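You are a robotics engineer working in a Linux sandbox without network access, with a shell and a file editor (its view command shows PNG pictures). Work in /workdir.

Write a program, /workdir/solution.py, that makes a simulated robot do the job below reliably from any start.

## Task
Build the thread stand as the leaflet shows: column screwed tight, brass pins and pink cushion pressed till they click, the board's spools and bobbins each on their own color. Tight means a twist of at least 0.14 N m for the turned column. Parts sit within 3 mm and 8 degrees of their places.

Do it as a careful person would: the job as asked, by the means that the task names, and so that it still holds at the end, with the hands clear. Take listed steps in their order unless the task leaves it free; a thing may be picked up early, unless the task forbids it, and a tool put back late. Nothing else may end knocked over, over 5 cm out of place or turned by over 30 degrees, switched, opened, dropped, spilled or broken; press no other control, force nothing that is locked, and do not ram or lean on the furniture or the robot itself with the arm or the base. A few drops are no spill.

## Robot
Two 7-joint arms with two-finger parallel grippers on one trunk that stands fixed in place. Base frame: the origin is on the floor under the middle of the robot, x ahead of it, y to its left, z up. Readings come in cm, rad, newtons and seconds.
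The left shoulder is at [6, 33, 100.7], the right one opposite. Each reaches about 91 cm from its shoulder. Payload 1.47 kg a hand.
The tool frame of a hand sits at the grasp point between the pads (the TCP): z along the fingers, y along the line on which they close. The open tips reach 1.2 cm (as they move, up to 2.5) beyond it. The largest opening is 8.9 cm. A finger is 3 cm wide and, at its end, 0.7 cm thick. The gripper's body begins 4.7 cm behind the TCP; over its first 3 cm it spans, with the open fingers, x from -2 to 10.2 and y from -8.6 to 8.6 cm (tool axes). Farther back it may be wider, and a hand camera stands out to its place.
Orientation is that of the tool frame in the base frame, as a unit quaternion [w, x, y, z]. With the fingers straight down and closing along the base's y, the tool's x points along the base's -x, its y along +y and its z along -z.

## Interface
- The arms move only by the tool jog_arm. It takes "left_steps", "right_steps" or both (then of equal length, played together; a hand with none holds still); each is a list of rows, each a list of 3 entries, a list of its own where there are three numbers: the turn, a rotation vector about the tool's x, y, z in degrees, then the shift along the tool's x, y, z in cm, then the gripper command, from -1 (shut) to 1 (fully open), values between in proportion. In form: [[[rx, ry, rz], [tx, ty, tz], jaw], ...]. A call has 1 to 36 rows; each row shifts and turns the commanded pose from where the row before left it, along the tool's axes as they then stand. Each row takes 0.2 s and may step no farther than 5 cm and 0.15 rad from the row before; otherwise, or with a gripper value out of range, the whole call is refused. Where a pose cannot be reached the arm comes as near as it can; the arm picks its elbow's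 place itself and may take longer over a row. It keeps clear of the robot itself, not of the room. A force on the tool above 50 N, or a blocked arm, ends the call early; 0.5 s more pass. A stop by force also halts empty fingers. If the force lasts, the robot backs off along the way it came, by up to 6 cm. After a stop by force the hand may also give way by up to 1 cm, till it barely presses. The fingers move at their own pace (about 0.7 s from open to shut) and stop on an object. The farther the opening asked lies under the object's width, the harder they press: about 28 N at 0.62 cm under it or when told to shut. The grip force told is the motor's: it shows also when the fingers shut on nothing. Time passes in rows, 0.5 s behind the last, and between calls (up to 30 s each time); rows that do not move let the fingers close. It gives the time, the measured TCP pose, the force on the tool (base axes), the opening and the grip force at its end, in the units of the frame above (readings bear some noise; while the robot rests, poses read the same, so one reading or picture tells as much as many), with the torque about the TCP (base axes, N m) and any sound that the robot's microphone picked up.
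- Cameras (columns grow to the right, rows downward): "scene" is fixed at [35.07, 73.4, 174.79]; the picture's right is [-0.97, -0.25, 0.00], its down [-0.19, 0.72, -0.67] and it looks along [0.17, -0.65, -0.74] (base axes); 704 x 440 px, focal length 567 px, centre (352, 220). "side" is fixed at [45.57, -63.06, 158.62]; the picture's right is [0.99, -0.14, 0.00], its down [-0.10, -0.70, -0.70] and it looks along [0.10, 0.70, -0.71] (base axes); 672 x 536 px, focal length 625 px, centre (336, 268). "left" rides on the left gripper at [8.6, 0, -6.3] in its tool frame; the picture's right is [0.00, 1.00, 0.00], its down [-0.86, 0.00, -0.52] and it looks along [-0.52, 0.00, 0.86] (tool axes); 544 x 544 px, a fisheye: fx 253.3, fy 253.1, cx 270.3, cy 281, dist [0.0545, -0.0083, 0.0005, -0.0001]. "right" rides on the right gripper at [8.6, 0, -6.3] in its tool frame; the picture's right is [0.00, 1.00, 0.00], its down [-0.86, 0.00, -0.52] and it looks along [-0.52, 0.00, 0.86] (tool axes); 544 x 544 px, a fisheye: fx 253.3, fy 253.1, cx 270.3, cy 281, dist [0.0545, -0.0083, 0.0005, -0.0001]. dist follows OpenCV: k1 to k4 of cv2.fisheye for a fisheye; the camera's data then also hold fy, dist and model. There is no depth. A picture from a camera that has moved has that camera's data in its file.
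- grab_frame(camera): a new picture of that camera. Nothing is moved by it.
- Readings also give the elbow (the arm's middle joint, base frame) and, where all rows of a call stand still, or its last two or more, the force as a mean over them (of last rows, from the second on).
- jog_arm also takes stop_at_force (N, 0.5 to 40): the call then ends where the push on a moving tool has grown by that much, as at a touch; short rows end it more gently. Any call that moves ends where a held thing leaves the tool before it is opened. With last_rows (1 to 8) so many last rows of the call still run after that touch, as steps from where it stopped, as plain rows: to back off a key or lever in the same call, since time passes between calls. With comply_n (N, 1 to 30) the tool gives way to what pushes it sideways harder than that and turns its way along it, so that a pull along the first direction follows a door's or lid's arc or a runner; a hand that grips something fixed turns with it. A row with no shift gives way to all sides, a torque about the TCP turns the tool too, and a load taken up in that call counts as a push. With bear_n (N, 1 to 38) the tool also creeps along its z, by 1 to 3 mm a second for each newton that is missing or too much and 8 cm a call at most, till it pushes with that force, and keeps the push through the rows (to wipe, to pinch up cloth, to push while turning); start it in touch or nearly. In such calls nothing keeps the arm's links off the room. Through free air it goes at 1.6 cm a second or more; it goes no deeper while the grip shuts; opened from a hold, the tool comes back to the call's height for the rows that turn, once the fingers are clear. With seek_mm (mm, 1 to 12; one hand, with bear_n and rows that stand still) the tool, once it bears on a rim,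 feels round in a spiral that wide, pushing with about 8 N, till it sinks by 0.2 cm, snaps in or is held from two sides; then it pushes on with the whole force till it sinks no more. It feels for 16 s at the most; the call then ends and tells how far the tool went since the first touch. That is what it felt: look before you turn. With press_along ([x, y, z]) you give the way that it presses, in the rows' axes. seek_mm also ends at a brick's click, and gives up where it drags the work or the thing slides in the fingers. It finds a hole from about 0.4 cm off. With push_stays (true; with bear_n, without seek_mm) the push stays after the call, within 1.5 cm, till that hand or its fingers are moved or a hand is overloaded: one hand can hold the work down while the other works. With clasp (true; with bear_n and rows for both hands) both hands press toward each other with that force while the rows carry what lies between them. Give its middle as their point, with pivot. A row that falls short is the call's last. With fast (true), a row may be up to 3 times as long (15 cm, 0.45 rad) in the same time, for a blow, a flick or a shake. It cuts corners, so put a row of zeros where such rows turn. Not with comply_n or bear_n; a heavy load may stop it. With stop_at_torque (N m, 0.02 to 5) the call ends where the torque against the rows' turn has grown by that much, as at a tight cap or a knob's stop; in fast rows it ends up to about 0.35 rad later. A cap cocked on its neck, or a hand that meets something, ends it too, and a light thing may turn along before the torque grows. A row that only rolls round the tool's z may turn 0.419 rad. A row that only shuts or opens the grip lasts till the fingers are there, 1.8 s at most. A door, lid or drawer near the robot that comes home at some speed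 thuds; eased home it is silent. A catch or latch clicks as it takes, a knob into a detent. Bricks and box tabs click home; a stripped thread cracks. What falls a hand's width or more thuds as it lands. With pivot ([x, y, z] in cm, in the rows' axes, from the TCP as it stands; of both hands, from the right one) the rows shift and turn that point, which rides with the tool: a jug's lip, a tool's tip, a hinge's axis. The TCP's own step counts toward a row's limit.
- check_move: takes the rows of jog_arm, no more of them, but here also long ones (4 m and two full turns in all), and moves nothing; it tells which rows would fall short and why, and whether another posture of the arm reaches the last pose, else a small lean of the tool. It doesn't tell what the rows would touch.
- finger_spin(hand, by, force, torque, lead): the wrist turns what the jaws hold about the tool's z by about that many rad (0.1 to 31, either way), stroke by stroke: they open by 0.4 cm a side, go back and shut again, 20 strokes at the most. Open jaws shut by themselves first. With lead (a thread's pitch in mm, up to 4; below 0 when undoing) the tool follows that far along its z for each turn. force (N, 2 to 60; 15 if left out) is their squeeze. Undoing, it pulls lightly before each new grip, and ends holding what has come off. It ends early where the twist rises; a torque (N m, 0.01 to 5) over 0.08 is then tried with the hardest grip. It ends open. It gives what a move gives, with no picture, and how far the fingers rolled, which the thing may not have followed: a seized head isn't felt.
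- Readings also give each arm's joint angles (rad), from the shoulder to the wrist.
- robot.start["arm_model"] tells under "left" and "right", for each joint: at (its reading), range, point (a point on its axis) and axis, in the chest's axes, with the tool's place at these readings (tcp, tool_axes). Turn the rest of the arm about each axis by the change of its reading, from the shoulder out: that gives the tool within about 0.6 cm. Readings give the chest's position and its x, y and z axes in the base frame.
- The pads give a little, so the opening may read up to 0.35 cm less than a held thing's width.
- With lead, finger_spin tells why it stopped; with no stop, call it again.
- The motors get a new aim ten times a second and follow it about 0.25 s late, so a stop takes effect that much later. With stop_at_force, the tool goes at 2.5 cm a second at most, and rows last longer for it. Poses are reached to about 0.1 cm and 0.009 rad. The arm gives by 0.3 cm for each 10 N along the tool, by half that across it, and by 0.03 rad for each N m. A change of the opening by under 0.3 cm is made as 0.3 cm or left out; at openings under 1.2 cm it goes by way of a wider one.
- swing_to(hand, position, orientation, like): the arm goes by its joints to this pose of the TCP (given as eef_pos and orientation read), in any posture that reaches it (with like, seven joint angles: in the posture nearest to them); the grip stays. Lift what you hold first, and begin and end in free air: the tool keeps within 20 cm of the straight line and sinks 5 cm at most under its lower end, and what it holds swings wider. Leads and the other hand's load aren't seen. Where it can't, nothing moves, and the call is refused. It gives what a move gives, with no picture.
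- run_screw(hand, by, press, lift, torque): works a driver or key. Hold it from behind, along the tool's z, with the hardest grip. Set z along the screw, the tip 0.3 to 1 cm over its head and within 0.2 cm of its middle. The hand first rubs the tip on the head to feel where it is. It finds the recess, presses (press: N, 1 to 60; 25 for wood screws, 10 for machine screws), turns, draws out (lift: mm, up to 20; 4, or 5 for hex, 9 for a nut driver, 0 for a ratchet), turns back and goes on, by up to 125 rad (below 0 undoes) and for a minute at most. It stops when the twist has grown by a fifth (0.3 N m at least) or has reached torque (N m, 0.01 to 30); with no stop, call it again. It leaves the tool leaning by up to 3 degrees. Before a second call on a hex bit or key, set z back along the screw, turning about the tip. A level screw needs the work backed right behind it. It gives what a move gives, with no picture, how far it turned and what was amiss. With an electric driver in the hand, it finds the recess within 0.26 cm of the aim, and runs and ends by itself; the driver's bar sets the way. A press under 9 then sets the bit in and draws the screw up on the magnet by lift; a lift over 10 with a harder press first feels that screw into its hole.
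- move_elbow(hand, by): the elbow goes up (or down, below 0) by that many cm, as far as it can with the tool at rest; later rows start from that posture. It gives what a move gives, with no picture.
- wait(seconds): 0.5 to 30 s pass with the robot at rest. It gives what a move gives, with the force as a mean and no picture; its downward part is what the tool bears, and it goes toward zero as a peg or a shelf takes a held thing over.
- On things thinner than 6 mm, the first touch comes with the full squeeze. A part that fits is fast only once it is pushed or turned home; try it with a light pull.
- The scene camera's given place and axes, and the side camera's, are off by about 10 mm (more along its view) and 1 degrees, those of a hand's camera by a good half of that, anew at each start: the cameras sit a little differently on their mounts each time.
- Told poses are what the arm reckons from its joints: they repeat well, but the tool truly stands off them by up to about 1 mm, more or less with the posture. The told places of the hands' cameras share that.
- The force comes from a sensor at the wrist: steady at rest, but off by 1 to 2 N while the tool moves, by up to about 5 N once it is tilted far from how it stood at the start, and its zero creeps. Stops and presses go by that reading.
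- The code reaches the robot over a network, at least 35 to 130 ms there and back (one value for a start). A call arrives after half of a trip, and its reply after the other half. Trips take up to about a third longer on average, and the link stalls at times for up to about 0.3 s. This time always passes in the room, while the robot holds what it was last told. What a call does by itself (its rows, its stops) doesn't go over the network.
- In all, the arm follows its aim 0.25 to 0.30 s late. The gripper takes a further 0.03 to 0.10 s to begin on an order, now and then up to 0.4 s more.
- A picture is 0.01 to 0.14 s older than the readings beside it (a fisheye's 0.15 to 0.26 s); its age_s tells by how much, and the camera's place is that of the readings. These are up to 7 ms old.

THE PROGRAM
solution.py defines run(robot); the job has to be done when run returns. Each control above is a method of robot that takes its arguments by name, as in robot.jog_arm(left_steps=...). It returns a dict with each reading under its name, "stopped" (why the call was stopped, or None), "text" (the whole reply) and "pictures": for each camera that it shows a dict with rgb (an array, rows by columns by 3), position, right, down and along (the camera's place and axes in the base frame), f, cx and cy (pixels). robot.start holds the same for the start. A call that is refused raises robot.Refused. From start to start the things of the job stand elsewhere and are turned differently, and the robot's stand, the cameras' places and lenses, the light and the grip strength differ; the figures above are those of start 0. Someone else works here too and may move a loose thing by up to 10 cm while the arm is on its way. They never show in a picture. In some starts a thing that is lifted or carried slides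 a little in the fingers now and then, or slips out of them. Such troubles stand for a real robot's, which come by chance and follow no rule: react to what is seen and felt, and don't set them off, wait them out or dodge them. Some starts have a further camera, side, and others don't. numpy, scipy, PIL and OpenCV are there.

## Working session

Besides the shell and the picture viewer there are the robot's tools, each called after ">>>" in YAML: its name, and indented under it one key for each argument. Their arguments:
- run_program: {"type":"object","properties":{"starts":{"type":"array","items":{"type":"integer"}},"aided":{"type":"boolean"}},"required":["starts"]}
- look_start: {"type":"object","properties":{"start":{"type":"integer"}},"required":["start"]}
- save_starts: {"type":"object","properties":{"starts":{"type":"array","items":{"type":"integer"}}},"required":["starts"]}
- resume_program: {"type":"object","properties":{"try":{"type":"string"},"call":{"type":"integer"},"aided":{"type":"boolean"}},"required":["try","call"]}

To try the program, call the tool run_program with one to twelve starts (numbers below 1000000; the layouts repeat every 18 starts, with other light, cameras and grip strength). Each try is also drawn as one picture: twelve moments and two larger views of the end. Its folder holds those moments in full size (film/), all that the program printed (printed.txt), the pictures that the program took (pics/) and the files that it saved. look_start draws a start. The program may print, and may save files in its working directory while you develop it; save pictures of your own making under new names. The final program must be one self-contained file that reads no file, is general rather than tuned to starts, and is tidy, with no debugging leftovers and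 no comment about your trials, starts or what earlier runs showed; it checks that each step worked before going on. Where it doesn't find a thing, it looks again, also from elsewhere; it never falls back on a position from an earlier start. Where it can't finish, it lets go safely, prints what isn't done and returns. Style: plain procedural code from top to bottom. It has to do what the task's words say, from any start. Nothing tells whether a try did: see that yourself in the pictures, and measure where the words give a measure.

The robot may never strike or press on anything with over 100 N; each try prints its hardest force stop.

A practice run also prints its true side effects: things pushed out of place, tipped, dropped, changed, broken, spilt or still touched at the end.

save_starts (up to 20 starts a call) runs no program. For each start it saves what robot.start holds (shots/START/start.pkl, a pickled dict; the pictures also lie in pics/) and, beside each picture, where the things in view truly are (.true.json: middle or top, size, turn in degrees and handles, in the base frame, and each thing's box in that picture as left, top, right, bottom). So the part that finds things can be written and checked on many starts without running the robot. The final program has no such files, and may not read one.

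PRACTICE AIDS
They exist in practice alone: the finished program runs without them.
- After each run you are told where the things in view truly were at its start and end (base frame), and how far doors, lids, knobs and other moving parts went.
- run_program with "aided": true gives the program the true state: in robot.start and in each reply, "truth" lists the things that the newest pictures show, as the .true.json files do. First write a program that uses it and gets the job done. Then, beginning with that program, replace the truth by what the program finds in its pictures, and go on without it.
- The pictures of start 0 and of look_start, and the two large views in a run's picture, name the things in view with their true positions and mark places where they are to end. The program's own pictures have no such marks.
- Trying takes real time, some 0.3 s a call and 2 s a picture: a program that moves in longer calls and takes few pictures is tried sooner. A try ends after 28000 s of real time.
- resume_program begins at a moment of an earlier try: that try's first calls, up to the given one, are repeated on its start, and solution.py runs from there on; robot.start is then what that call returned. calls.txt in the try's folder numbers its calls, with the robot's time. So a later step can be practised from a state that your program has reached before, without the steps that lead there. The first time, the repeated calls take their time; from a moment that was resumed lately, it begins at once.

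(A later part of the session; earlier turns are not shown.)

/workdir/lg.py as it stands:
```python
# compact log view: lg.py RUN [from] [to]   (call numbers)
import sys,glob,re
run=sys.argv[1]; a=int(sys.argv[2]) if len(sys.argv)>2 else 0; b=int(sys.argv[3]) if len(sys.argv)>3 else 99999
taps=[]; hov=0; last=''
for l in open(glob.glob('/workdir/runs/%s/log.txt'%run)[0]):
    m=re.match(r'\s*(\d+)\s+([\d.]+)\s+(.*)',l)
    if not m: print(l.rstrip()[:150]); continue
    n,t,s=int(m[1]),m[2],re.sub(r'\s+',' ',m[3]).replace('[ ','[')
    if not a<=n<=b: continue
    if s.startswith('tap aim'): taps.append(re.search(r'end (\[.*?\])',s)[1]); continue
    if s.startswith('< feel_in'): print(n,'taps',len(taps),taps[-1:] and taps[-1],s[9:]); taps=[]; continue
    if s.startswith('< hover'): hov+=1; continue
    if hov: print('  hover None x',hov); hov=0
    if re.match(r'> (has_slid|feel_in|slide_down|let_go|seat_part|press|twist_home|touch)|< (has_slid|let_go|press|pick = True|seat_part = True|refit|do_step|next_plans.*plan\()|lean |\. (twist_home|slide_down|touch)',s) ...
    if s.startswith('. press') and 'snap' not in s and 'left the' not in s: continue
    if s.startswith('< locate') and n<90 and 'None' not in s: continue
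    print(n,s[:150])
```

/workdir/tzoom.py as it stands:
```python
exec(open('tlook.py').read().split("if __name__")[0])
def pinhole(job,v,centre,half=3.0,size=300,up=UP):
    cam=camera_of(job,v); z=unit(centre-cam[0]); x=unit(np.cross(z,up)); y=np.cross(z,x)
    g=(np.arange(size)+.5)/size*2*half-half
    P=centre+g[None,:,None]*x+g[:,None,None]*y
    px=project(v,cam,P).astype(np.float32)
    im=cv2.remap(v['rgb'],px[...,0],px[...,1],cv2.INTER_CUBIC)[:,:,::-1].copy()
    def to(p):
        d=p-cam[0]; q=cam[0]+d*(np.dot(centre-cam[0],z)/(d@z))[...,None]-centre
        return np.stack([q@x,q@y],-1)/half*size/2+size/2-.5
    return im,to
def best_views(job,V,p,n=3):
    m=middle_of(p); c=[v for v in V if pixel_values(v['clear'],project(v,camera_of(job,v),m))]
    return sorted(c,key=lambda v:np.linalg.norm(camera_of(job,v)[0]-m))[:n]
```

```bash
cd /workdir && python lg.py 019_start16 70 1400 | cut -c1-150 | head -170
```

```text
71 > pick plan(right column -0.5 w2.92+1.3 slant -105 lean 20 roll -91 RELAY)
75 seen_again column [-2.52 -14.1 -0.63] [-0.16 0.99 -0.02] -> [-0.01 0.09 0.01] m0.45 c0.94 true-est [0.05 -0.04 0.07] tilt 91
79 > set_down right [1]
82 . set_down [62.58 -16.25 90.43] F [-0.2 0.3 0.3] T [-0.04 -0.05 0.03] w 2.84 27.8 the force on the tool changed by as much as was asked; the c
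85 seen_again column [-1.5 -15. -0.59] [-0. -1. 0.] m0.45 c0.94 -> None
85 < set_down = True
85 > search 
100 < locate [5] column = column [-1.84 -14.97 -0.67] [-0.01 -1. -0.02] m0.53 c0.98
100 < search = None
100 > pick plan(right column 3.0 w2.55+1.3 slant -90 lean 15 roll 78 RELAY)
104 seen_again column [-1.84 -14.97 -0.67] [-0.01 -1. -0.02] -> [-0.08 -0.07 0. ] m0.65 c1.00 true-est [0.05 -0. 0.12] tilt 91
108 > set_down right [1]
111 . set_down [66.89 -21. 90.36] F [-0.3 -0.1 0.5] T [-0.04 -0.02 0. ] w 2.52 27.5 the force on the tool changed by as much as was asked; the c
114 seen_again column [3. -15. -0.52] [-1. 0. 0.] m0.65 c1.00 -> [-0.07 0. -0. ] m0.64 c0.95 true-est [0.1 -0.04 -0.03] tilt 92
114 < set_down = True
114 > pick plan(right column 3.1 w2.55+1.3 slant -59 lean 30 roll -11 final)
117 seen_again column [2.93 -15. -0.52] [-1. 0. -0.01] -> [0.05 -0.02 -0.01] m0.72 c0.96 true-est [0.05 -0.02 -0.02] tilt 92
123 hold [4.95 0. 5.08] [-0.88 -0. -0.48] SLID [-0.06 0.15 -0.03] 1.2 true-est [0.06 -0.06 -0.07] tilt 0
126 hold [4.95 0. 5.08] [-0.88 -0. -0.48] true-est [0.01 0.01 0.03] tilt 2
130 taps 2 [0.02 -0.08 0.59]  = True
132 < slide_down = 0.43
136 on seat column 1 True true-est [-0.01 -0.04 0.35] tilt 0
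136 > screw_tight column [0. 0. 5.4] [0. 0. 1.]
139 seen_again column [0. 0. 5.4] [0. 0. 1.] -> [0.01 -0.06 0. ] m0.64 c0.20 true-est [-0.01 0.02 0.05] tilt 0
171 . screw_tight [64.12 -6.03 96.72] F [-0.6 -0.7 0.1] T [-0.05 -0.05 -0.04] w 2.52 17.6 the torque grew by the amount asked; the commanded pose is n
181 < twist_home = 0.21
194 < screw_tight = True
194 > pick plan(right pin 6.7 w0.50+1.3 slant 14 lean 14 roll 0 final)
198 seen_again pin [-5.74 -26.88 1.8 ] [0. 0. 1.] -> [0.12 0.01 -0. ] m0.54 c0.27 true-est [-0.13 -0.08 0.05] tilt 0
205 hold [-2.04 0. 6.81] [0.24 -0. -0.97] SLID [-0.34 -0.34 -0.21] 2.2 true-est [0.24 0.27 0.25] tilt 0
208 hold [-2.04 -0. 7.35] [0.22 0. -0.98] SLID [0.05 0.05 -0.52] 1.0 true-est [0.24 0.19 0.81] tilt 1
211 hold [-2.02 0. 7.96] [0.21 -0. -0.98] SLID [0.08 0.08 -0.59] 0.5 true-est [0.13 0.14 1.4 ] tilt 3
217 taps 3 [-0.05 -0.06 0.17]  = True
224 . press [68.38 -1.77 94.53] F [-1.1 -0.2 9.2] T [-0.02 0.07 0.01] w 0.49 26.2 snap 
231 on seat pin 1 True true-est [0.11 0.15 0.05] tilt 2
231 > pick plan(right pin 6.6 w0.50+1.3 slant 14 lean 14 roll 0 final)
234 seen_again pin [-5.79 -12.55 1.8 ] [0. -0. 1.] -> [-0.09 0.04 0. ] m0.58 c0.16 true-est [0.1 -0.04 0.05] tilt 0
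241 hold [-1.63 0. 7.28] [0.22 0. -0.98] SLID [0. 0.01 -0.5 ] 2.1 true-est [0.04 0. 0.47] tilt 0
244 hold [-2.14 0. 7.33] [0.21 -0. -0.98] SLID [-0.21 -0.51 -0.16] 0.9 true-est [0.28 0.64 0.64] tilt 2
247 hold [-2.1 0. 7.94] [0.18 -0. -0.98] SLID [0.01 0.06 -0.59] 1.6 true-est [0.19 0.52 1.21] tilt 3
287 taps 20 [-0.1 -0.33 0.29]  = True
296 . press [68.07 -9.9 94.64] F [0.2 -1.2 12. ] T [-0.04 -0.02 0. ] w 0.49 26.7 snap 
303 on seat pin 1 False true-est [0.07 0.24 0.05] tilt 2
312 on seat pin 3 True true-est [0.07 0.24 0.05] tilt 2
312 > pick plan(right pin 6.8 w0.50+1.3 slant 0 lean 0 roll 4 final)
316 seen_again pin [-5.73 -17.3 1.8 ] [0. -0. 1.] -> [0.06 0.02 -0. ] m0.51 c0.44 true-est [-0.11 -0.07 0.05] tilt 0
322 hold [-0.36 -0. 7.31] [-0.03 0. -1. ] SLID [-0.47 -0. -0.12] 2.0 true-est [0.34 0.01 0.17] tilt 0
325 hold [-0.3 0. 7.97] [-0.04 -0. -1. ] SLID [0.03 -0. -0.66] 0.2 true-est [0.36 -0.13 0.78] tilt 2
328 hold [-0.75 -0. 7.95] [-0.07 0. -1. ] SLID [-0.55 0.15 0.04] 1.7 true-est [0.93 -0.25 0.8 ] tilt 1
338 taps 5 [-0.17 0.02 0.29]  = True
345 . press [60.41 -1.9 94.82] F [0.4 0.2 9.2] T [0.03 -0.05 0.01] w 0.49 26.4 snap 
352 on seat pin 1 True true-est [0.11 -0.11 0.05] tilt 3
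352 > pick plan(right pin 6.8 w0.50+1.3 slant 0 lean 0 roll -5 final)
355 seen_again pin [-5.73 -22.09 1.8 ] [0. -0. 1.] -> [0.05 0.01 -0. ] m0.50 c0.57 true-est [-0.08 -0.07 0.05] tilt 0
361 hold [-0.55 0. 7.2 ] [-0.02 -0. -1. ] SLID [-0.65 -0.17 0.05] 1.0 true-est [-0.02 -0.08 -1.45] tilt 12
364 hold [0.12 -0. 7.26] [-0.02 0. -1. ] SLID [0.63 0.17 -0.07] 0.1 true-est [-0.9 -0.27 -1.34] tilt 17
367 hold [0.33 -0. 7.79] [-0.08 0. -1. ] SLID [-0.02 -0. -0.54] 3.3 true-est [-0.56 -0.22 -0.72] tilt 12
419 taps 26 [-0.36 -0.06 1.47]  = True
433 on seat pin 1 False true-est [-4.93 3.09 -3.55] tilt 63
442 on seat pin 3 False true-est [-4.93 3.09 -3.55] tilt 63
442 < seat_part = False
442 > search 
457 on seat pin 4 False true-est [-4.93 3.09 -3.55] tilt 63
457 < locate [5] pin = pin [-10.09 -0.95 -1.71] [0.86 0.23 0.46] m0.55 c0.61
457 < search = None
457 < next_plans pin = [0]
457 > search 
472 on seat pin 4 False true-est [-4.93 3.09 -3.55] tilt 63
472 < locate [5] pin = pin [-8.94 -0.74 -1.02] [0.86 0.23 0.45] m0.58 c0.59
472 < search = None
472 < next_plans pin = [0]
472 > search 
528 on seat pin 4 False true-est [-4.93 3.09 -3.55] tilt 63
528 < locate [18] pin = pin [-9.09 -0.87 -1.03] [0.86 0.24 0.44] m0.58 c0.65
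528 < search = None
528 < next_plans pin = [0]
528 > search 
586 on seat pin 4 False true-est [-4.93 3.09 -3.55] tilt 63
586 < locate [18] pin = pin [-8.61 -0.74 -0.81] [0.86 0.24 0.45] m0.47 c0.53
586 < search = None
586 < next_plans pin = [0]
586 > search 
644 on seat pin 4 False true-est [-4.93 3.09 -3.55] tilt 63
644 < locate [18] pin = pin [-9.87 -1.09 -1.4 ] [0.87 0.24 0.44] m0.57 c0.66
644 < search = None
644 < next_plans pin = [0]
644 > search 
702 on seat pin 4 False true-est [-4.93 3.09 -3.55] tilt 63
702 < locate [18] pin = pin [-10.24 -1.19 -1.55] [0.87 0.24 0.44] m0.60 c0.70
702 < search = None
702 > pick plan(left pin 3.0 w0.50+1.3 slant -59 lean 3 roll -124 final)
706 seen_again pin [-10.24 -1.19 -1.55] [0.87 0.24 0.44] -> [0.03 -0.02 -0. ] m0.64 c0.52 true-est [1.11 0.25 0.6 ] tilt 63
714 hold [3.69 -0. 4.17] [-0.87 0. -0.5 ] true-est [0. -0.03 1.39] tilt 0
718 taps 2 [0.01 0.03 0.02]  = True
727 on seat pin 1 True true-est [-0.03 -0.01 0.65] tilt 1
727 > click_home pin [-4.16 -4.04 3. ] [0. 0. 1.]
733 < touch = [2]
737 . press [59.33 -10. 97.58] F [-1.5 -0.4 8. ] T [0.05 -0.26 0.02] w 0.0 22.3 snap 
740 < click_home = True
740 > pick plan(right green spool 6.2 w3.15+1.3 slant 29 lean 30 roll 38 final)
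746 seen_again green spool [4.26 19.01 0. ] [-0. 0. 1.] -> [-0.06 0.04 0. ] m0.69 c0.91 true-est [0.05 -0.08 0.04] tilt 0
754 hold [-1.51 -0. 3.88] [0.5 -0. -0.86] true-est [-0.04 -0.07 0.07] tilt 0
756 taps 1 [0.03 0.06 5.09]  = True
758 < slide_down = 0.31
762 on seat green spool 1 True true-est [0.07 0.04 0.05] tilt 0
762 > pick plan(left blue spool 6.3 w3.15+1.3 slant 29 lean 30 roll -1 final)
767 seen_again blue spool [2.35 24.2 -0. ] [-0. -0. 1.] -> [-0.02 0.05 0. ] m0.69 c0.94 true-est [0.01 -0.09 0.05] tilt 0
773 hold [-1.48 0. 3.9 ] [0.49 0. -0.87] true-est [-0.04 -0.01 0.01] tilt 0
775 taps 1 [-0.08 -0.09 5.1 ]  = True
777 < slide_down = 0.35
781 on seat blue spool 1 True true-est [0.01 -0.05 0.05] tilt 0
781 > pick plan(right yellow spool 6.6 w3.15+1.3 slant 14 lean 15 roll 4 final)
786 seen_again yellow spool [-4.35 19.11 0. ] [-0. -0. 1.] -> [-0.01 -0.01 0. ] m0.49 c0.96 true-est [0.01 -0.06 0.04] tilt 0
792 hold [-0.86 -0. 3.9 ] [0.27 -0. -0.96] SLID [-0.03 -0.02 0.09] 0.3 true-est [-0.02 -0.01 -0.05] tilt 0
795 hold [-0.86 -0. 3.9 ] [0.27 -0. -0.96] true-est [-0.02 0.01 -0.01] tilt 0
797 taps 1 [0.03 0.04 5.13]  = True
799 < slide_down = 0.36
803 on seat yellow spool 1 True true-est [0.07 0.09 0.05] tilt 0
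803 > pick plan(left red spool 6.8 w3.15+1.3 slant 0 lean 0 roll -5 final)
808 seen_again red spool [-9.66 30.71 0. ] [-0. -0. 1.] -> [-0.06 -0.02 0. ] m0.68 c0.93 true-est [0.05 -0.04 0.04] tilt 0
814 hold [-0.03 0. 4.16] [0. -0. -1.] true-est [0.01 -0.03 0. ] tilt 0
816 taps 1 [0.04 -0.01 5.1 ]  = True
818 < slide_down = 0.34
822 on seat red spool 1 True true-est [0.11 -0.01 0.05] tilt 0
822 > pick plan(left yellow bobbin 4.1 w2.00+1.3 slant 14 lean 15 roll -5 final)
825 seen_again yellow bobbin [8.44 28.4 -1.4 ] [-0. -0. 1.] -> [-0.01 0.07 0. ] m0.81 c1.00 true-est [0.01 -0.09 0.05] tilt 0
833 hold [-1.09 -0. 2.8 ] [0.26 -0. -0.97] true-est [-0.07 -0.01 0.01] tilt 0
835 taps 1 [-0. -0. 1.3]  = True
837 < slide_down = 0.31
841 on seat yellow bobbin 1 True true-est [-0.03 -0.01 0.05] tilt 0
841 > pick plan(right blue bobbin 4.1 w2.00+1.3 slant 14 lean 15 roll -3 final)
846 seen_again blue bobbin [1.69 12.3 -1.4 ] [-0. -0. 1.] -> [-0.05 0.02 -0. ] m0.81 c1.00 true-est [0.03 -0.06 0.05] tilt 0
853 hold [-1.04 -0. 2.87] [0.26 0. -0.97] true-est [0.01 -0.03 0.02] tilt 0
855 taps 1 [-0.04 0.01 1.42]  = True
857 < slide_down = 0.30
861 on seat blue bobbin 1 True true-est [0.01 0.05 0.05] tilt 0
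861 > pick plan(right red bobbin 4.6 w2.00+1.3 slant 0 lean 0 roll 0 final)
864 seen_again red bobbin [2.98 -11.2 -1.4 ] [-0. 0. 1.] -> [0.01 0.03 -0. ] m0.84 c0.99 true-est [0.03 -0.07 0.05] tilt 0
872 hold [0.03 -0. 2.83] [-0. -0. -1.] true-est [-0.01 0.01 0.07] tilt 1
874 taps 1 [-0.03 -0.01 1.42]  = True
876 < slide_down = 0.27
880 on seat red bobbin 1 True true-est [0.01 0.09 0.05] tilt 0
880 > pick plan(left green bobbin 3.7 w2.00+1.3 slant 29 lean 30 roll -2 final)
885 seen_again green bobbin [9.63 24.1 -1.4 ] [-0. -0. 1.] -> [-0.01 0.02 -0. ] m0.80 c1.00 true-est [0.03 -0.04 0.05] tilt 0
892 hold [-1.45 0. 2.79] [0.5 0. -0.87] true-est [-0.01 -0. 0.06] tilt 1
894 taps 1 [-0.05 0.02 1.4 ]  = True
896 < slide_down = 0.29
900 on seat green bobbin 1 False true-est [0.07 0.14 0.05] tilt 0
909 on seat green bobbin 3 True true-est [0.07 0.14 0.05] tilt 0
909 > pick plan(right collar 6.0 w5.55+1.3 slant 0 lean 0 roll -5 final)
914 seen_again collar [3.22 -21.59 -1.2 ] [0. 0. 1.] -> [-0.08 0.01 0.01] m0.50 c0.90 true-est [0.09 -0.05 0.04] tilt 0
920 hold [0.04 0. 2.56] [0. 0. -1.] true-est [0.08 0.02 0.05] tilt 0
930 taps 5 [-0.11 0.05 0.73]  = True
932 < slide_down = 0.36
936 on seat collar 1 True true-est [-0.01 0.07 0.05] tilt 0
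936 > pick plan(right cushion 5.6 w4.65+1.3 slant 0 lean 0 roll 4 final)
939 seen_again cushion [0.83 -31.3 0.05] [0. 0. 1.] -> [0.07 0.03 0. ] m0.80 c0.81 true-est [-0.04 -0.07 0. ] tilt 0
947 hold [0.05 0. 3.9 ] [0.01 -0. -1. ] true-est [-0.03 -0.08 0.11] tilt 0
949 taps 1 [-0.02 0.01 0.36]  = True
955 . press [63.94 -5.99 101.77] F [1. -0.6 18.9] T [-0.03 0.07 0.01] w 4.68 28.0 snap 
962 on seat cushion 1 True true-est [-0.01 -0.03 0.1 ] tilt 0
964 end; real 2211 s
```

```bash
cd /workdir && python lg.py 019_start11 0 760 | cut -c1-170 | head -60; grep -n "tap aim" runs/019_start11/log.txt | cut -c1-130 | sed -n 1,14p; python lg.py 019_start14 70 330 | cut -c1-150 | head -40
```

```text
23 < touch = [2]
24 bearings left [64.03 8.99 88.9 -0.01] [-0.45 -0.23 0.82 -0. -0.01 0.02] [0. 0. 0.]
56 bearings right [64.03 8.99 88.9 -0.01] [-0.02 -0.05 -0.24 0. -0. -0. ] [-0.01 0.03 0. ]
71 < locate [18] yellow spool = None
71 > search 
86 < locate [5] yellow spool = None
127 < locate [18] yellow spool = None
127 < search = None
127 > pick plan(left column 3.6 w2.55+1.3 slant 59 lean 38 roll -88 final)
131 seen_again column [-11.44 -11.09 -1.08] [-0.6 -0.79 -0.15] -> [-0.03 0.01 0. ] m0.42 c0.61 true-est [0.05 0.07 -0.02] tilt 99
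137 hold [-5.5 0. 5.08] [0.87 -0. -0.5 ] true-est [0.04 -0.04 -0.08] tilt 1
139 taps 1 [-0.03 0.04 0.47]  = True
141 < slide_down = 0.38
145 on seat column 1 True true-est [-0.03 0.01 0.3 ] tilt 0
145 > screw_tight column [0. 0. 5.4] [0. 0. 1.]
148 seen_again column [0. 0. 5.4] [0. 0. 1.] -> [-0.08 -0.03 -0. ] m0.61 c0.26 true-est [0.05 0.03 -0. ] tilt 0
179 . screw_tight [63.95 8.99 96.9 ] F [-1.1 2.1 -0.3] T [-0.09 -0.05 -0.21] w 2.51 18.3 the torque grew by the amount asked; the commanded pose is n
187 < twist_home = 0.20
200 < screw_tight = True
200 > search 
217 < locate [5] yellow spool = None
258 < locate [18] yellow spool = None
258 < search = None
258 > pick plan(left pin 6.8 w0.50+1.3 slant 0 lean 0 roll 5 final)
262 seen_again pin [-5.52 -13.01 1.8 ] [-0. 0. 1.] -> [-0.04 -0.09 -0. ] m0.37 c-0.25 true-est [-0.15 0.56 -0. ] tilt 0
268 hold [0.01 0. 7.23] [0. -0. -1.] true-est [-0.4 0.05 0.01] tilt 1
358 taps 45 [0.38 -0.04 0.82]  = True
363 . press [68.63 12.96 94.88] F [0.8 0.6 8. ] T [-0.04 -0.07 0. ] w 0.47 26.3 snap 
370 on seat pin 1 False true-est [0.04 0.03 -0. ] tilt 2
379 on seat pin 3 True true-est [0.04 0.03 -0. ] tilt 2
379 > search 
396 < locate [5] yellow spool = None
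437 < locate [18] yellow spool = None
437 < search = None
437 > pick plan(left pin 6.7 w0.50+1.3 slant 14 lean 15 roll 0 final)
441 seen_again pin [-5.53 -26.94 1.8 ] [-0. 0. 1.] -> [-0.04 0.04 -0. ] m0.43 c0.27 true-est [-0. -0.05 -0. ] tilt 0
446 Traceback (most recent call last):
  File "solution.py", line 1904, in run
    try: _run(robot)
         ~~~~^^^^^^^
  File "solution.py", line 1794, in run
    build(job)
    ~~~~~^^^^^
  File "solution.py", line 1787, in build
    if not do_step(job, kind):
           ~~~~~~~^^^^^^^^^^^
  File "solution.py", line 1845, in g
    try: r=f(*a,**k)
           ~^^^^^^^^
  File "solution.py", line 1756, in do_step
    move_next(job, kind)
    ~~~~~~~~~^^^^^^^^^^^
  File "solution.py", line 1726, in move_next
    seat_part(job, hand, plan["seat"]) if plan["seat"] else set_down(job, hand, [plan["goal"]])
    ~~~~~~~~~^^^^^^^^^^^^^^^^^^^^^^^^^
  File "solution.py", line 1845, in g
    try: r=f(*a,**k)
           ~^^^^^^^^
  File "solution.py", line 1578, in seat_part
    lined_up = line_up(job, hand, seat)
38: 139  226.2     tap aim [0.  0.  2.1] end [-0.03  0.04  0.47] F [0.26 0.37 0.18] free
74: 270  466.3     tap aim [0.9 0.  2. ] end [0.96 0.01 1.2 ] F [-0.05  0.09  1.12] 
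75: 272  469.2     tap aim [0.  0.  1.5] end [-0.02  0.01  1.19] F [-0.35 -0.11  0.72] 
76: 274  472.0     tap aim [ 0.08 -0.02  1.5 ] end [ 0.09 -0.05  1.17] F [-0.15  0.49  0.92] 
77: 276  474.8     tap aim [-0.08 -0.07  1.5 ] end [-0.06 -0.06  1.19] F [0.05 0.09 1.12] 
78: 278  477.7     tap aim [0.03 0.1  1.5 ] end [-0.09  0.09  1.19] F [-0.55  0.09  0.72] 
79: 280  480.7     tap aim [0.08 0.1  1.5 ] end [0.17 0.08 1.18] F [-0.05 -0.01  0.62] 
80: 282  483.6     tap aim [0.05 0.1  1.5 ] end [0.02 0.1  1.18] F [0.15 0.39 1.02] 
81: 284  486.4     tap aim [ 0.   -0.15  1.5 ] end [ 0.03 -0.12  1.19] F [ 0.35 -0.01  0.92] 
82: 286  489.3     tap aim [-0.15 -0.02  1.5 ] end [-0.2   0.    1.18] F [0.05 0.09 0.72] 
83: 288  492.3     tap aim [-0.1  -0.15  1.5 ] end [-0.06 -0.21  1.19] F [0.15 0.09 0.72] 
84: 290  495.1     tap aim [0.1  0.03 1.5 ] end [0.05 0.04 1.19] F [ 0.25 -0.01  0.82] 
85: 292  498.0     tap aim [ 0.17 -0.07  1.5 ] end [ 0.17 -0.11  1.18] F [0.25 0.09 0.82] 
86: 294  500.9     tap aim [-0.15 -0.1   1.5 ] end [-0.15 -0.08  1.18] F [0.15 0.19 0.92] 
71 > pick plan(right column 3.0 w2.55+1.3 slant 90 lean 15 roll -28 RELAY)
75 seen_again column [0.79 -10.45 -0.6 ] [0.99 -0.11 -0.03] -> [-0.03 -0.04 0. ] m0.57 c1.00 true-est [0.05 -0.03 -0.01] tilt 91
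78 > set_down right [1]
81 . set_down [71.55 -16.56 90.43] F [-0.1 0.2 0.6] T [-0.05 0.02 0. ] w 2.52 28.0 the force on the tool changed by as much as was asked; the c
84 seen_again column [3. -21. -0.52] [-0.71 0.71 0. ] m0.57 c1.00 -> [-0.1 0.18 -0.01] m0.58 c0.92 true-est [0.06 -0.1 -0.08] tilt 92
84 < set_down = True
84 > pick plan(right column 3.5 w2.55+1.3 slant -59 lean 29 roll -59 final)
87 seen_again column [2.9 -20.82 -0.53] [-0.71 0.71 0. ] -> [0.03 -0.1 -0.01] m0.66 c0.98 true-est [0.03 0. -0.08] tilt 92
94 hold [4.52 0. 4.66] [-0.88 0. -0.48] SLID [-0.03 0.21 0.03] 1.3 true-est [-0. -0.13 -0.06] tilt 2
97 hold [4.52 0. 4.66] [-0.88 0. -0.48] true-est [0.02 -0.16 -0.05] tilt 1
105 taps 4 [-0.08 0.13 0.42]  = True
107 < slide_down = 0.35
111 on seat column 1 True true-est [-0.04 -0.03 0.29] tilt 0
111 > screw_tight column [0. 0. 5.4] [0. 0. 1.]
117 seen_again column [0. 0. 5.4] [0. 0. 1.] -> [-0.04 0.01 0. ] m0.40 c0.00 true-est [0. -0.04 -0.01] tilt 0
194 . screw_tight [68.74 4.03 96.72] F [-1. -0.3 -0.1] T [-0.1 0.01 -0.05] w 2.52 16.6 the torque grew by the amount asked; the commanded pose is n
206 < twist_home = 0.21
219 < screw_tight = True
219 > pick plan(left pin 6.4 w0.50+1.3 slant 14 lean 14 roll 6 final)
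223 seen_again pin [-5.76 -12.59 1.8 ] [0. -0. 1.] -> [0.01 0.09 -0. ] m0.48 c0.12 true-est [-0.03 -0.06 -0.01] tilt 0
230 hold [-1.47 -0. 7.08] [0.2 0. -0.98] SLID [-0.22 0.38 -0.22] 3.6 true-est [0.27 -0.39 0.19] tilt 0
233 hold [-1.71 -0. 7.61] [0.23 0. -0.97] SLID [0.02 0.01 -0.57] 2.2 true-est [0.41 0.05 0.8 ] tilt 3
236 hold [-1.71 -0. 7.61] [0.23 0. -0.97] true-est [0.43 0.05 0.75] tilt 2
290 taps 27 [-0.28 0. 0.1 ]  = True
297 . press [72.84 7.99 94.69] F [0. 0.4 9.5] T [-0.06 -0.05 -0.02] w 0.49 26.1 snap 
305 on seat pin 1 False true-est [0.07 0.09 -0.01] tilt 3
314 on seat pin 3 True true-est [0.07 0.09 -0.01] tilt 3
314 > pick plan(right pin 6.2 w0.50+1.3 slant 29 lean 29 roll 0 final)
319 seen_again pin [-5.7 -22.18 1.8 ] [0. -0. 1.] -> [-0.03 0.05 -0. ] m0.45 c-0.03 true-est [0. -0.03 -0.01] tilt 0
325 hold [-3.12 -0. 6.92] [0.48 -0. -0.87] SLID [0.05 0.07 -0.45] 0.9 true-est [-0.02 -0.04 0.42] tilt 0
328 hold [-3.2 -0. 8.07] [0.5 0. -0.87] SLID [0.34 0.44 -1.05] 1.0 true-est [-0.41 -0.47 1.52] tilt 1
```

```bash
cd /workdir && python lg.py 018_start17 70 1400 | cut -c1-150 | grep -v "^.* < slide_down" | head -90; grep "tap aim" runs/018_start17/log.txt | cut -c1-130 | sed -n 1,20p
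```

```text
75 seen_again column [5.34 12.2 -0.6 ] [-0.37 -0.93 -0.02] -> [0.06 0.05 0.01] m0.52 c0.84 true-est [-0.12 -0.11 -0.01] tilt 91
80 > check_hold left
81 hold [-4.45 -0. 4.79] [0.86 0. -0.51] moved [0. 0. 0.] 0.0 true-est [-0.02 -0. 0.11] tilt 0
81 < check_hold = None
83 taps 1 [-0.09 0.02 0.44]  = True
84 < ease left [-0.31 0.22 -0.72] = [0. -0. -0.]
86 < ease left [-0.31 0.22 -0.72] = [0. -0. 0.]
89 released true-est [-0.04 -0.06 0.09] tilt 0
89 < seat_part = column [0. 0. 5.1] [0. 0. 1.] m0.52 c0.84
89 > finish_part left column [0. 0. 5.1] [0. 0. 1.] m0.52 c0.84
89 > screw_tight column [0. 0. 5.4] [0. 0. 1.] m0.52 c0.84
95 seen_again column [0. 0. 5.4] [0. 0. 1.] m0.52 c0.84 -> [0.02 0.04 0. ] m0.71 c0.18 true-est [-0.1 -0.11 -0.01] tilt 0
98 . screw_tight [59. -0.92 96.94] F [0.1 0. -0.4] T [-0.02 0.04 0.01] w 3.83 0.0 
99 . screw_tight [58.95 -0.86 96.98] F [-0.2 -0.3 -0.1] T [0.03 0.01 0. ] w 2.51 17.8 
100 < ease right [0.16 0.14 -0.23] = [-0. -0. -0.]
101 . screw_tight [58.98 -0.96 96.93] F [-0.4 -1.2 -0.2] T [-0.03 0.06 0. ] w 2.51 18.1 
102 . screw_tight [58.99 -0.95 96.93] F [0.2 -0.3 -0.1] T [0.04 0.05 0.01] w 3.8 0.0 
103 . screw_tight [59. -0.98 96.87] F [0.3 -0.1 -0.2] T [0. 0.06 0.01] w 3.8 0.0 
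104 . screw_tight [58.99 -0.95 96.87] F [0.3 -0.4 -0.1] T [0.05 0.07 0.01] w 2.51 18.4 
105 < ease right [0.16 0.14 -0.23] = [0. -0. -0.]
106 . screw_tight [58.95 -0.85 96.95] F [-0.1 -0.8 -0.4] T [-0.14 0.05 0. ] w 2.51 18.3 
107 . screw_tight [58.98 -0.88 97.04] F [0.2 -0.1 -0.3] T [0. 0.04 0.02] w 3.8 0.1 
108 . screw_tight [58.92 -0.87 96.87] F [0.3 0.1 -0.4] T [-0.01 0.05 0.01] w 3.8 0.0 
109 . screw_tight [58.95 -0.88 96.9 ] F [0.2 0.1 -0.4] T [-0.01 0.03 0.01] w 2.51 18.1 
110 < ease right [0.16 0.14 -0.23] = [-0. -0. -0.]
111 . screw_tight [58.99 -0.97 96.89] F [-0.3 -2.1 -0.4] T [-0.04 0. 0. ] w 2.51 18.6 
112 . screw_tight [59. -0.94 96.92] F [0.1 -0.1 -0.6] T [0. 0.02 0.01] w 3.8 0.0 
113 . screw_tight [58.93 -0.91 96.96] F [0. 0. -0.4] T [-0.01 0.02 0. ] w 3.8 0.0 
114 . screw_tight [58.95 -0.91 96.95] F [0. -0.1 -0.2] T [0. 0.03 0.01] w 2.51 17.6 
115 < ease right [0.16 0.14 -0.23] = [-0. -0. -0.]
116 . screw_tight [58.97 -0.94 96.92] F [0.3 -1.7 -0.4] T [-0.02 0.01 -0.01] w 2.51 18.3 
117 . screw_tight [58.97 -0.94 96.92] F [0.1 0.1 -0.5] T [-0.03 0.03 0.01] w 3.8 0.0 
118 . screw_tight [58.93 -0.95 96.9 ] F [0.2 -0.2 -0.6] T [0.01 0.03 0.01] w 3.8 0.0 
119 . screw_tight [58.96 -0.94 96.9 ] F [0.2 0. -0.4] T [-0.01 0.05 0.01] w 2.51 18.0 
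120 < ease right [0.16 0.14 -0.23] = [0. -0. -0.]
121 . screw_tight [58.98 -0.93 96.93] F [0.3 -0.5 -0.5] T [-0.14 0.02 0.02] w 2.51 18.5 
122 . screw_tight [59.01 -0.83 97.06] F [0.2 0.1 -0.5] T [-0.01 0.05 0.01] w 3.8 0.1 
123 . screw_tight [58.92 -0.98 96.81] F [0. 0. -0.6] T [-0.02 0.02 0. ] w 3.8 0.1 
124 . screw_tight [58.95 -0.99 96.82] F [0.3 0. -0.1] T [-0.02 0.06 0.01] w 2.51 18.3 
125 < ease right [0.16 0.14 -0.23] = [0. -0. -0.]
126 . screw_tight [58.97 -0.94 96.82] F [-0.1 0. -0.1] T [-0.01 -0.01 0. ] w 2.51 18.2 the torque grew by the amount asked; the commanded pose is n
127 . screw_tight [58.99 -0.93 96.94] F [0.3 0. -0.5] T [-0.02 0.05 0.01] w 3.8 0.0 
128 . screw_tight [58.98 -0.93 96.91] F [0.1 0. -0.4] T [-0.01 0.03 0.01] w 3.8 0.0 
129 . screw_tight [58.95 -0.93 101.35] F [0.2 0.1 -0.6] T [-0.03 0.04 0.01] w 3.8 0.1 
129 < screw_tight = right
138 < finish_part = True
138 > do_step pin
138 > pick plan(right pin 6.7 w0.50+1.3 slant 14 lean 15 roll -2 final)
142 seen_again pin [-5.75 -17.38 1.8 ] [-0. 0. 1.] -> [-0.09 -0.02 0. ] m0.65 c0.21 true-est [0.02 0. -0.01] tilt 0
147 > check_hold right
148 hold [-1.65 0. 6.78] [0.26 -0. -0.97] moved [0. 0. 0.] 0.0 true-est [0.01 -0.04 -0.07] tilt 0
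148 < check_hold = None
154 taps 3 [-0.1 0.06 0.9 ]  = True
155 < ease right [0.33 -0.06 -0.55] = [0. -0. 0.]
159 < ease right [0.33 -0.06 -0.55] = [-0. -0. 0.]
162 released true-est [0.07 -0.06 -0.05] tilt 0
162 < seat_part = pin [4.02 4.2 2.6 ] [0. 0. 1.] m0.65 c0.21
162 > finish_part right pin [4.02 4.2 2.6 ] [0. 0. 1.] m0.65 c0.21
162 > push_on [2] [63.11 3.26 95.81] 38 2.00
165 . push_on [36.02 47.97 111.99] F [0. -0.4 0.4] T [0.06 0.01 0.01] w 0.0 22.8 
168 . push_on [63.27 3.13 97.68] F [-0.1 -0.3 16. ] T [0.01 -0.01 0. ] w 0.0 22.0 snap 
169 . push_on [63. 3.3 99.36] F [-0.1 -0.3 0.7] T [0.03 -0.01 0. ] w 0.0 22.7 
169 < push_on = None
169 < finish_part = True
169 > pick plan(right pin 6.8 w0.50+1.3 slant 0 lean 0 roll 3 final)
174 seen_again pin [-5.72 -22.15 1.8 ] [-0. 0. 1.] -> [-0.02 -0.01 -0. ] m0.59 c0.35 true-est [-0.07 -0.03 -0.01] tilt 0
179 > check_hold right
180 hold [0.07 -0. 7.2 ] [-0.01 -0. -1. ] moved [0. 0. 0.] 0.0 true-est [-0.01 -0.06 -0.06] tilt 0
180 < check_hold = None
184 taps 2 [0.02 0.02 0.87]  = True
185 < ease right [-0.07 -0.26 -0.57] = [0. 0. 0.]
186 . press_till_click [63.18 -4.89 94.89] F [-0.8 -1.2 10.3] T [-0.05 -0.01 0.02] w 0.49 26.1 snap 
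189 < ease right [-0.07 -0.26 -0.57] = [0. -0. 0.]
192 released true-est [-0.05 -0.11 0.01] tilt 2
192 < seat_part = pin [4.2 -4. 2.6] [0. 0. 1.] m0.59 c0.35
192 > finish_part right pin [4.2 -4. 2.6] [0. 0. 1.] m0.59 c0.35
192 < finish_part = True
192 > pick plan(right pin 6.8 w0.50+1.3 slant 0 lean 0 roll -6 final)
195 seen_again pin [-5.7 -26.96 1.8 ] [-0. -0. 1.] -> [-0.05 0.02 0. ] m0.57 c0.55 true-est [-0.03 -0.05 -0.01] tilt 0
200 > check_hold right
201 hold [-0.02 -0. 7.23] [-0. 0. -1.] moved [0. 0. 0.] 0.0 true-est [0.02 -0.1 -0.03] tilt 1
201 < check_hold = None
205 taps 2 [0.05 0.01 0.87]  = True
206 < ease right [0.22 0.2 -0.64] = [-0. -0. 0.]
207 . press_till_click [54.9 3.13 94.95] F [-0.1 -1.9 8.1] T [-0.09 0.03 0.03] w 0.49 26.0 snap 
210 < ease right [0.22 0.2 -0.64] = [0. -0. 0.]
213 released true-est [-0.02 -0.04 -0.02] tilt 2
213 < seat_part = pin [-4.18 4.02 2.6 ] [0. 0. 1.] m0.57 c0.55
213 > finish_part right pin [-4.18 4.02 2.6 ] [0. 0. 1.] m0.57 c0.55
213 < finish_part = True
  83  143.1     tap aim [0.  0.  2.1] end [-0.09  0.02  0.44] F [ 0.21 -0.02 -0.18] free
 150  290.7     tap aim [0.9 0.  2. ] end [0.89 0.04 1.26] F [-0.43 -0.14  0.75] 
 152  293.5     tap aim [0.   0.   1.56] end [0.04 0.01 1.23] F [-0.23  0.16  0.65] 
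 154  296.8     tap aim [-0.08  0.    1.56] end [-0.1   0.06  0.9 ] F [ 0.17 -0.04  0.95] 
 182  352.5     tap aim [0.9 0.  2. ] end [ 0.94 -0.02  1.2 ] F [0.17 0.26 0.67] 
 184  355.5     tap aim [0.  0.  1.5] end [0.02 0.02 0.87] F [0.37 0.26 2.37] free
 203  387.7     tap aim [0.9 0.  2. ] end [ 0.87 -0.    1.2 ] F [-0.12 -0.3   0.84] 
 205  390.9     tap aim [0.  0.  1.5] end [0.05 0.01 0.87] F [-0.02 -0.1   0.94] 
 226  420.7     tap aim [0.9 0.  2. ] end [ 0.88 -0.05  1.21] F [ 0.05 -0.19  0.44] 
 228  424.0     tap aim [0.   0.   1.51] end [0.01 0.01 0.89] F [0.15 0.11 0.44] 
 250  464.0     tap aim [0.  0.  7.2] end [-0.11 -0.05  5.13] F [-0.17  0.21  0.35] free
 268  498.0     tap aim [0.  0.  7.2] end [ 0.   -0.03  5.16] F [-0.14  0.06  0.03] free
 288  536.6     tap aim [0.  0.  7.2] end [-0.02 -0.02  5.12] F [-0.26 -0.31  0.61] free
 327  591.4     tap aim [0.  0.  7.2] end [ 0.02 -0.01  5.08] F [ 0.02 -0.09  0.27] free
 346  620.8     tap aim [0.  0.  3.2] end [-0.06  0.04  1.29] F [-0.03 -0.16  0.02] free
 365  648.5     tap aim [0.  0.  3.2] end [ 0.04 -0.09  1.43] F [-0.17 -0.17  0.21] free
 384  675.2     tap aim [0.  0.  3.2] end [-0.06 -0.03  1.41] F [0.05 0.16 0.24] free
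 402  702.2     tap aim [0.  0.  3.2] end [ 0.01 -0.    1.4 ] F [ 0.15  0.07 -0.18] free
 421  732.1     tap aim [0.  0.  2.5] end [ 0.1  -0.06  0.98] F [ 1.07 -0.22 -0.27] 
 439  757.0     tap aim [0.   0.   2.05] end [-0.01  0.11  1.18] F [-0.33 -0.38  0.96] 
```

```bash
cd /workdir && cat tfind.py allfind.sh; cat src/x_mech.py | head -70
```

```text
exec(open('tzoom.py').read())
def blank(T): return [{k:v for k,v in p.items() if k not in('foot','axis')} for p in T['parts']]
ORDER=('cushion','spool','bobbin','column','collar','pin')
def draw(job,v,p,half=None,size=200):
    im,to=pinhole(job,v,middle_of(p),half or max(length_of(p['kind'])*.6,radius_of(p['kind'])*1.5),size)
    F=frame_along(p['axis']); pts,_=outline_of(p['kind'],(camera_of(job,v)[0]-p['foot'])@F)
    for q in to(p['foot']+pts@F.T): cv2.circle(im,tuple(int(round(a*8)) for a in q),8,(255,255,0),-1,cv2.LINE_AA,3)
    return im
if __name__=='__main__':
  for s in map(int,sys.argv[1:]):
    job,V,T=prepare(s); V=[v for v in V if v['tag']!='over']; job['parts']=blank(T); ims=[];lab=[]
    for k in ORDER:
        for p,t in zip(job['parts'],T['parts']):
            if p['kind']!=k: continue
            t0=time.time(); f=locate(job,V,p)
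            if f is None: print(s,name_of(p),'NONE'); continue
            p.update(f)
            if k=='pin': t=min([q for q in T['parts'] if q['kind']==k],key=lambda q:np.linalg.norm(q['foot']-f['foot']))
            e=middle_of(f)-middle_of(t); tt=angle_between(t['axis'],UP); tf=angle_between(f['axis'],UP)
            if KINDS[k]['two_way']: tt=min(tt,180-tt)
            print(s,name_of(p).ljust(14),e,'tilt %5.1f/%5.1f cover %.2f match %.2f %.1fs'%(tf,tt,f['cover'],f['match'],time.time()-t0),'<<<<' if np.linalg.norm(e)>.3 or abs(tt-tf)>4 else '')
            for v in best_views(job,V,f,3)[::2]: ims.append(draw(job,v,f)); lab.append(name_of(p))
    mont(ims,f'v/f{s}.png',8,labels=lab)
    pickle.dump(job,open(f'v/job{s}.pkl','wb'))
export OMP_NUM_THREADS=1 OPENBLAS_NUM_THREADS=1
(python tfind.py 0 1 2 3 4 5 6 7 8 > v/o1.txt &  python tfind.py 9 10 12 13 14 15 16 17 > v/o2.txt; wait); cat v/o1.txt v/o2.txt | grep -E '<<<<|NONE'
python - <<'F'
import re,numpy as np,collections
D=collections.defaultdict(list)
for l in open('v/o1.txt').readlines()+open('v/o2.txt').readlines():
    m=re.match(r'\d+ (?:\w+ )?(\w+) +\[(.*)\] tilt +(\S+)/ *(\S+) cover (\S+) match (\S+) (\S+)s',l)
    if m and '<<' not in l: D[m[1]].append([*map(float,m[2].split()),float(m[3])-float(m[4]),float(m[5]),float(m[6]),float(m[7])])
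np.set_printoptions(precision=2,suppress=True)
for k,a in D.items():
    a=np.array(a); print(k,len(a),'mean',a.mean(0),'sd',a.std(0)[:4],'min',a.min(0)[4:6])
F

np.set_printoptions(precision=2, suppress=True, linewidth=170)
def say(job,hand,tag):
    r=job['reading']
    print('%6.1f %s'%(r['time'],tag),np.array(r[hand+'_eef_pos']),'F',force_on(job,hand),'T',r[hand+'_wrist_torque'],'w',r[hand+'_width'],r[hand+'_gripper_force'],'|',(r['stopped'] or '')[:90],{k:v for k,v in r.items() if not k.startswith(('left_','right_','chest','stopped')) and k not in('text','left joints allow a turn about the tool\'s z of','right joints allow a turn about the tool\'s z of','pictures','truth','time','stopped')})
def peek(job,hand,word):
    r=job['robot'].grab_frame(camera=hand)
    for t in r['truth']:
        if word in t['name'] and (word!='pin' or abs(t['centre'][0]-53.2)>.3 and 'pink' not in t['name']): print('     truth',*[v for k,v in t.items() if k not in('box','size')])

def take(job,plan):
    hand=plan['hand']; p,R=plan['position'],plan['frame']
    assert travel(job,hand,p-3.5*R[:,2],R,plan['opening'])
    settle_at(job,hand,p,R,stop_at_force=6); say(job,hand,'at grasp')
    set_opening(job,hand,0); say(job,hand,'shut')
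    job['load'][hand]=plan['load']; print('load',plan['load'])
    shift(job,hand,3*UP); say(job,hand,'lifted')
def above(job,hand,goal,rise):
    for p,R in leaving_poses(job,hand,goal,rise,KINDS[goal['kind']]['width']+1)[:4]:
        if travel(job,hand,p+rise*UP,R):
            settle_at(job,hand,p+rise*UP,R)
            say(job,hand,'above'); print('goal pose',p,'lean',angle_between(R[:,2],-UP)); return p,R
def resumed(robot):
    r=robot.wait(seconds=.5); r['arm_model']={h:{'point':[[6,33 if h=='left' else -33,0]]} for h in HANDS}
    things={(t['name'],tuple(t['centre'])):t for c in('scene','left','right') for t in robot.grab_frame(camera=c)['truth']}
    job=truth_job(robot,r,list(things.values()))
    job['stand']['origin']=np.array([59.,-1,88.9])
    for h in HANDS: job['jaw'][h]=min(1,width_of(job,h)/4.44-1)
    return job

SG=dict(yellow=(-1,-1),red=(-1,1),green=(1,-1),blue=(1,1))

def taps(job,hand,p,R,offsets,depth=.7):
    out=[]
    for o in offsets:
        q=p+np.array([o[0],o[1],0.])
        settle_at(job,hand,q+.5*UP,R)
        a=pose_of(job,hand)[0]-p
        st=shift(job,hand,-(depth+.5)*UP,step=.2,stop_at_force=2.5)
        b=pose_of(job,hand)[0]-p
        print('  tap',a[:2],b,'STOP' if st else 'in',force_on(job,hand))
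        shift(job,hand,(.5-b[2])*UP,step=.5)
OFF=[(x,0) for x in(-.3,-.2,-.1,0,.1,.2,.3)]+[(0,y) for y in(-.2,-.1,.1,.2)]

def run(robot):
    job=resumed(robot)
    settle_at(job,'left',np.array([45,35,108.]),pose_of(job,'left')[1],step=4)
    for kind,z,top in(('collar',9.1,10.3),('cushion',9.5,10.3)):
        part=[p for p in job['parts'] if p['kind']==kind][0]
        goal=placed(part,on_stand(job,(0,0,z)),UP)
        if kind=='collar':
            m=middle_of(part); a=np.array([-np.sin(.245),0,np.cos(.245)]); part.update(placed(part,m-.8*a,a))
        plan=[p for p in plans_to(job,grip_options(job,part,KINDS[kind]['width']+1.2),goal,top-z+.8) if p['hand']=='right'][0]; hand=plan['hand']
        take(job,plan)
        p,R=above(job,hand,goal,top-z+.8); peek(job,hand,kind)
        taps(job,hand,p+(top-z)*UP,R,OFF if kind=='collar' else [],.9); peek(job,hand,kind)
        settle_at(job,hand,p+(top-z+.5)*UP,R)
        move_straight(job,hand,p-1.0*UP,R,step=.3,stop_at_force=3); say(job,hand,'down'); peek(job,hand,kind)
        if kind=='cushion':
          for f in (6,10,14,18,22,28,34):
            jog(job,hand,still_rows(job,hand,5),bear_n=f,press_along=(-UP@R).tolist()); say(job,hand,'bear %d'%f)
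            if 'heard' in job['reading']: break
        peek(job,hand,kind)
        set_opening(job,hand,plan['opening']); job['load'][hand]=None; part.update(goal); peek(job,hand,kind)
        settle_at(job,hand,p+6*UP,R); peek(job,hand,kind)
```

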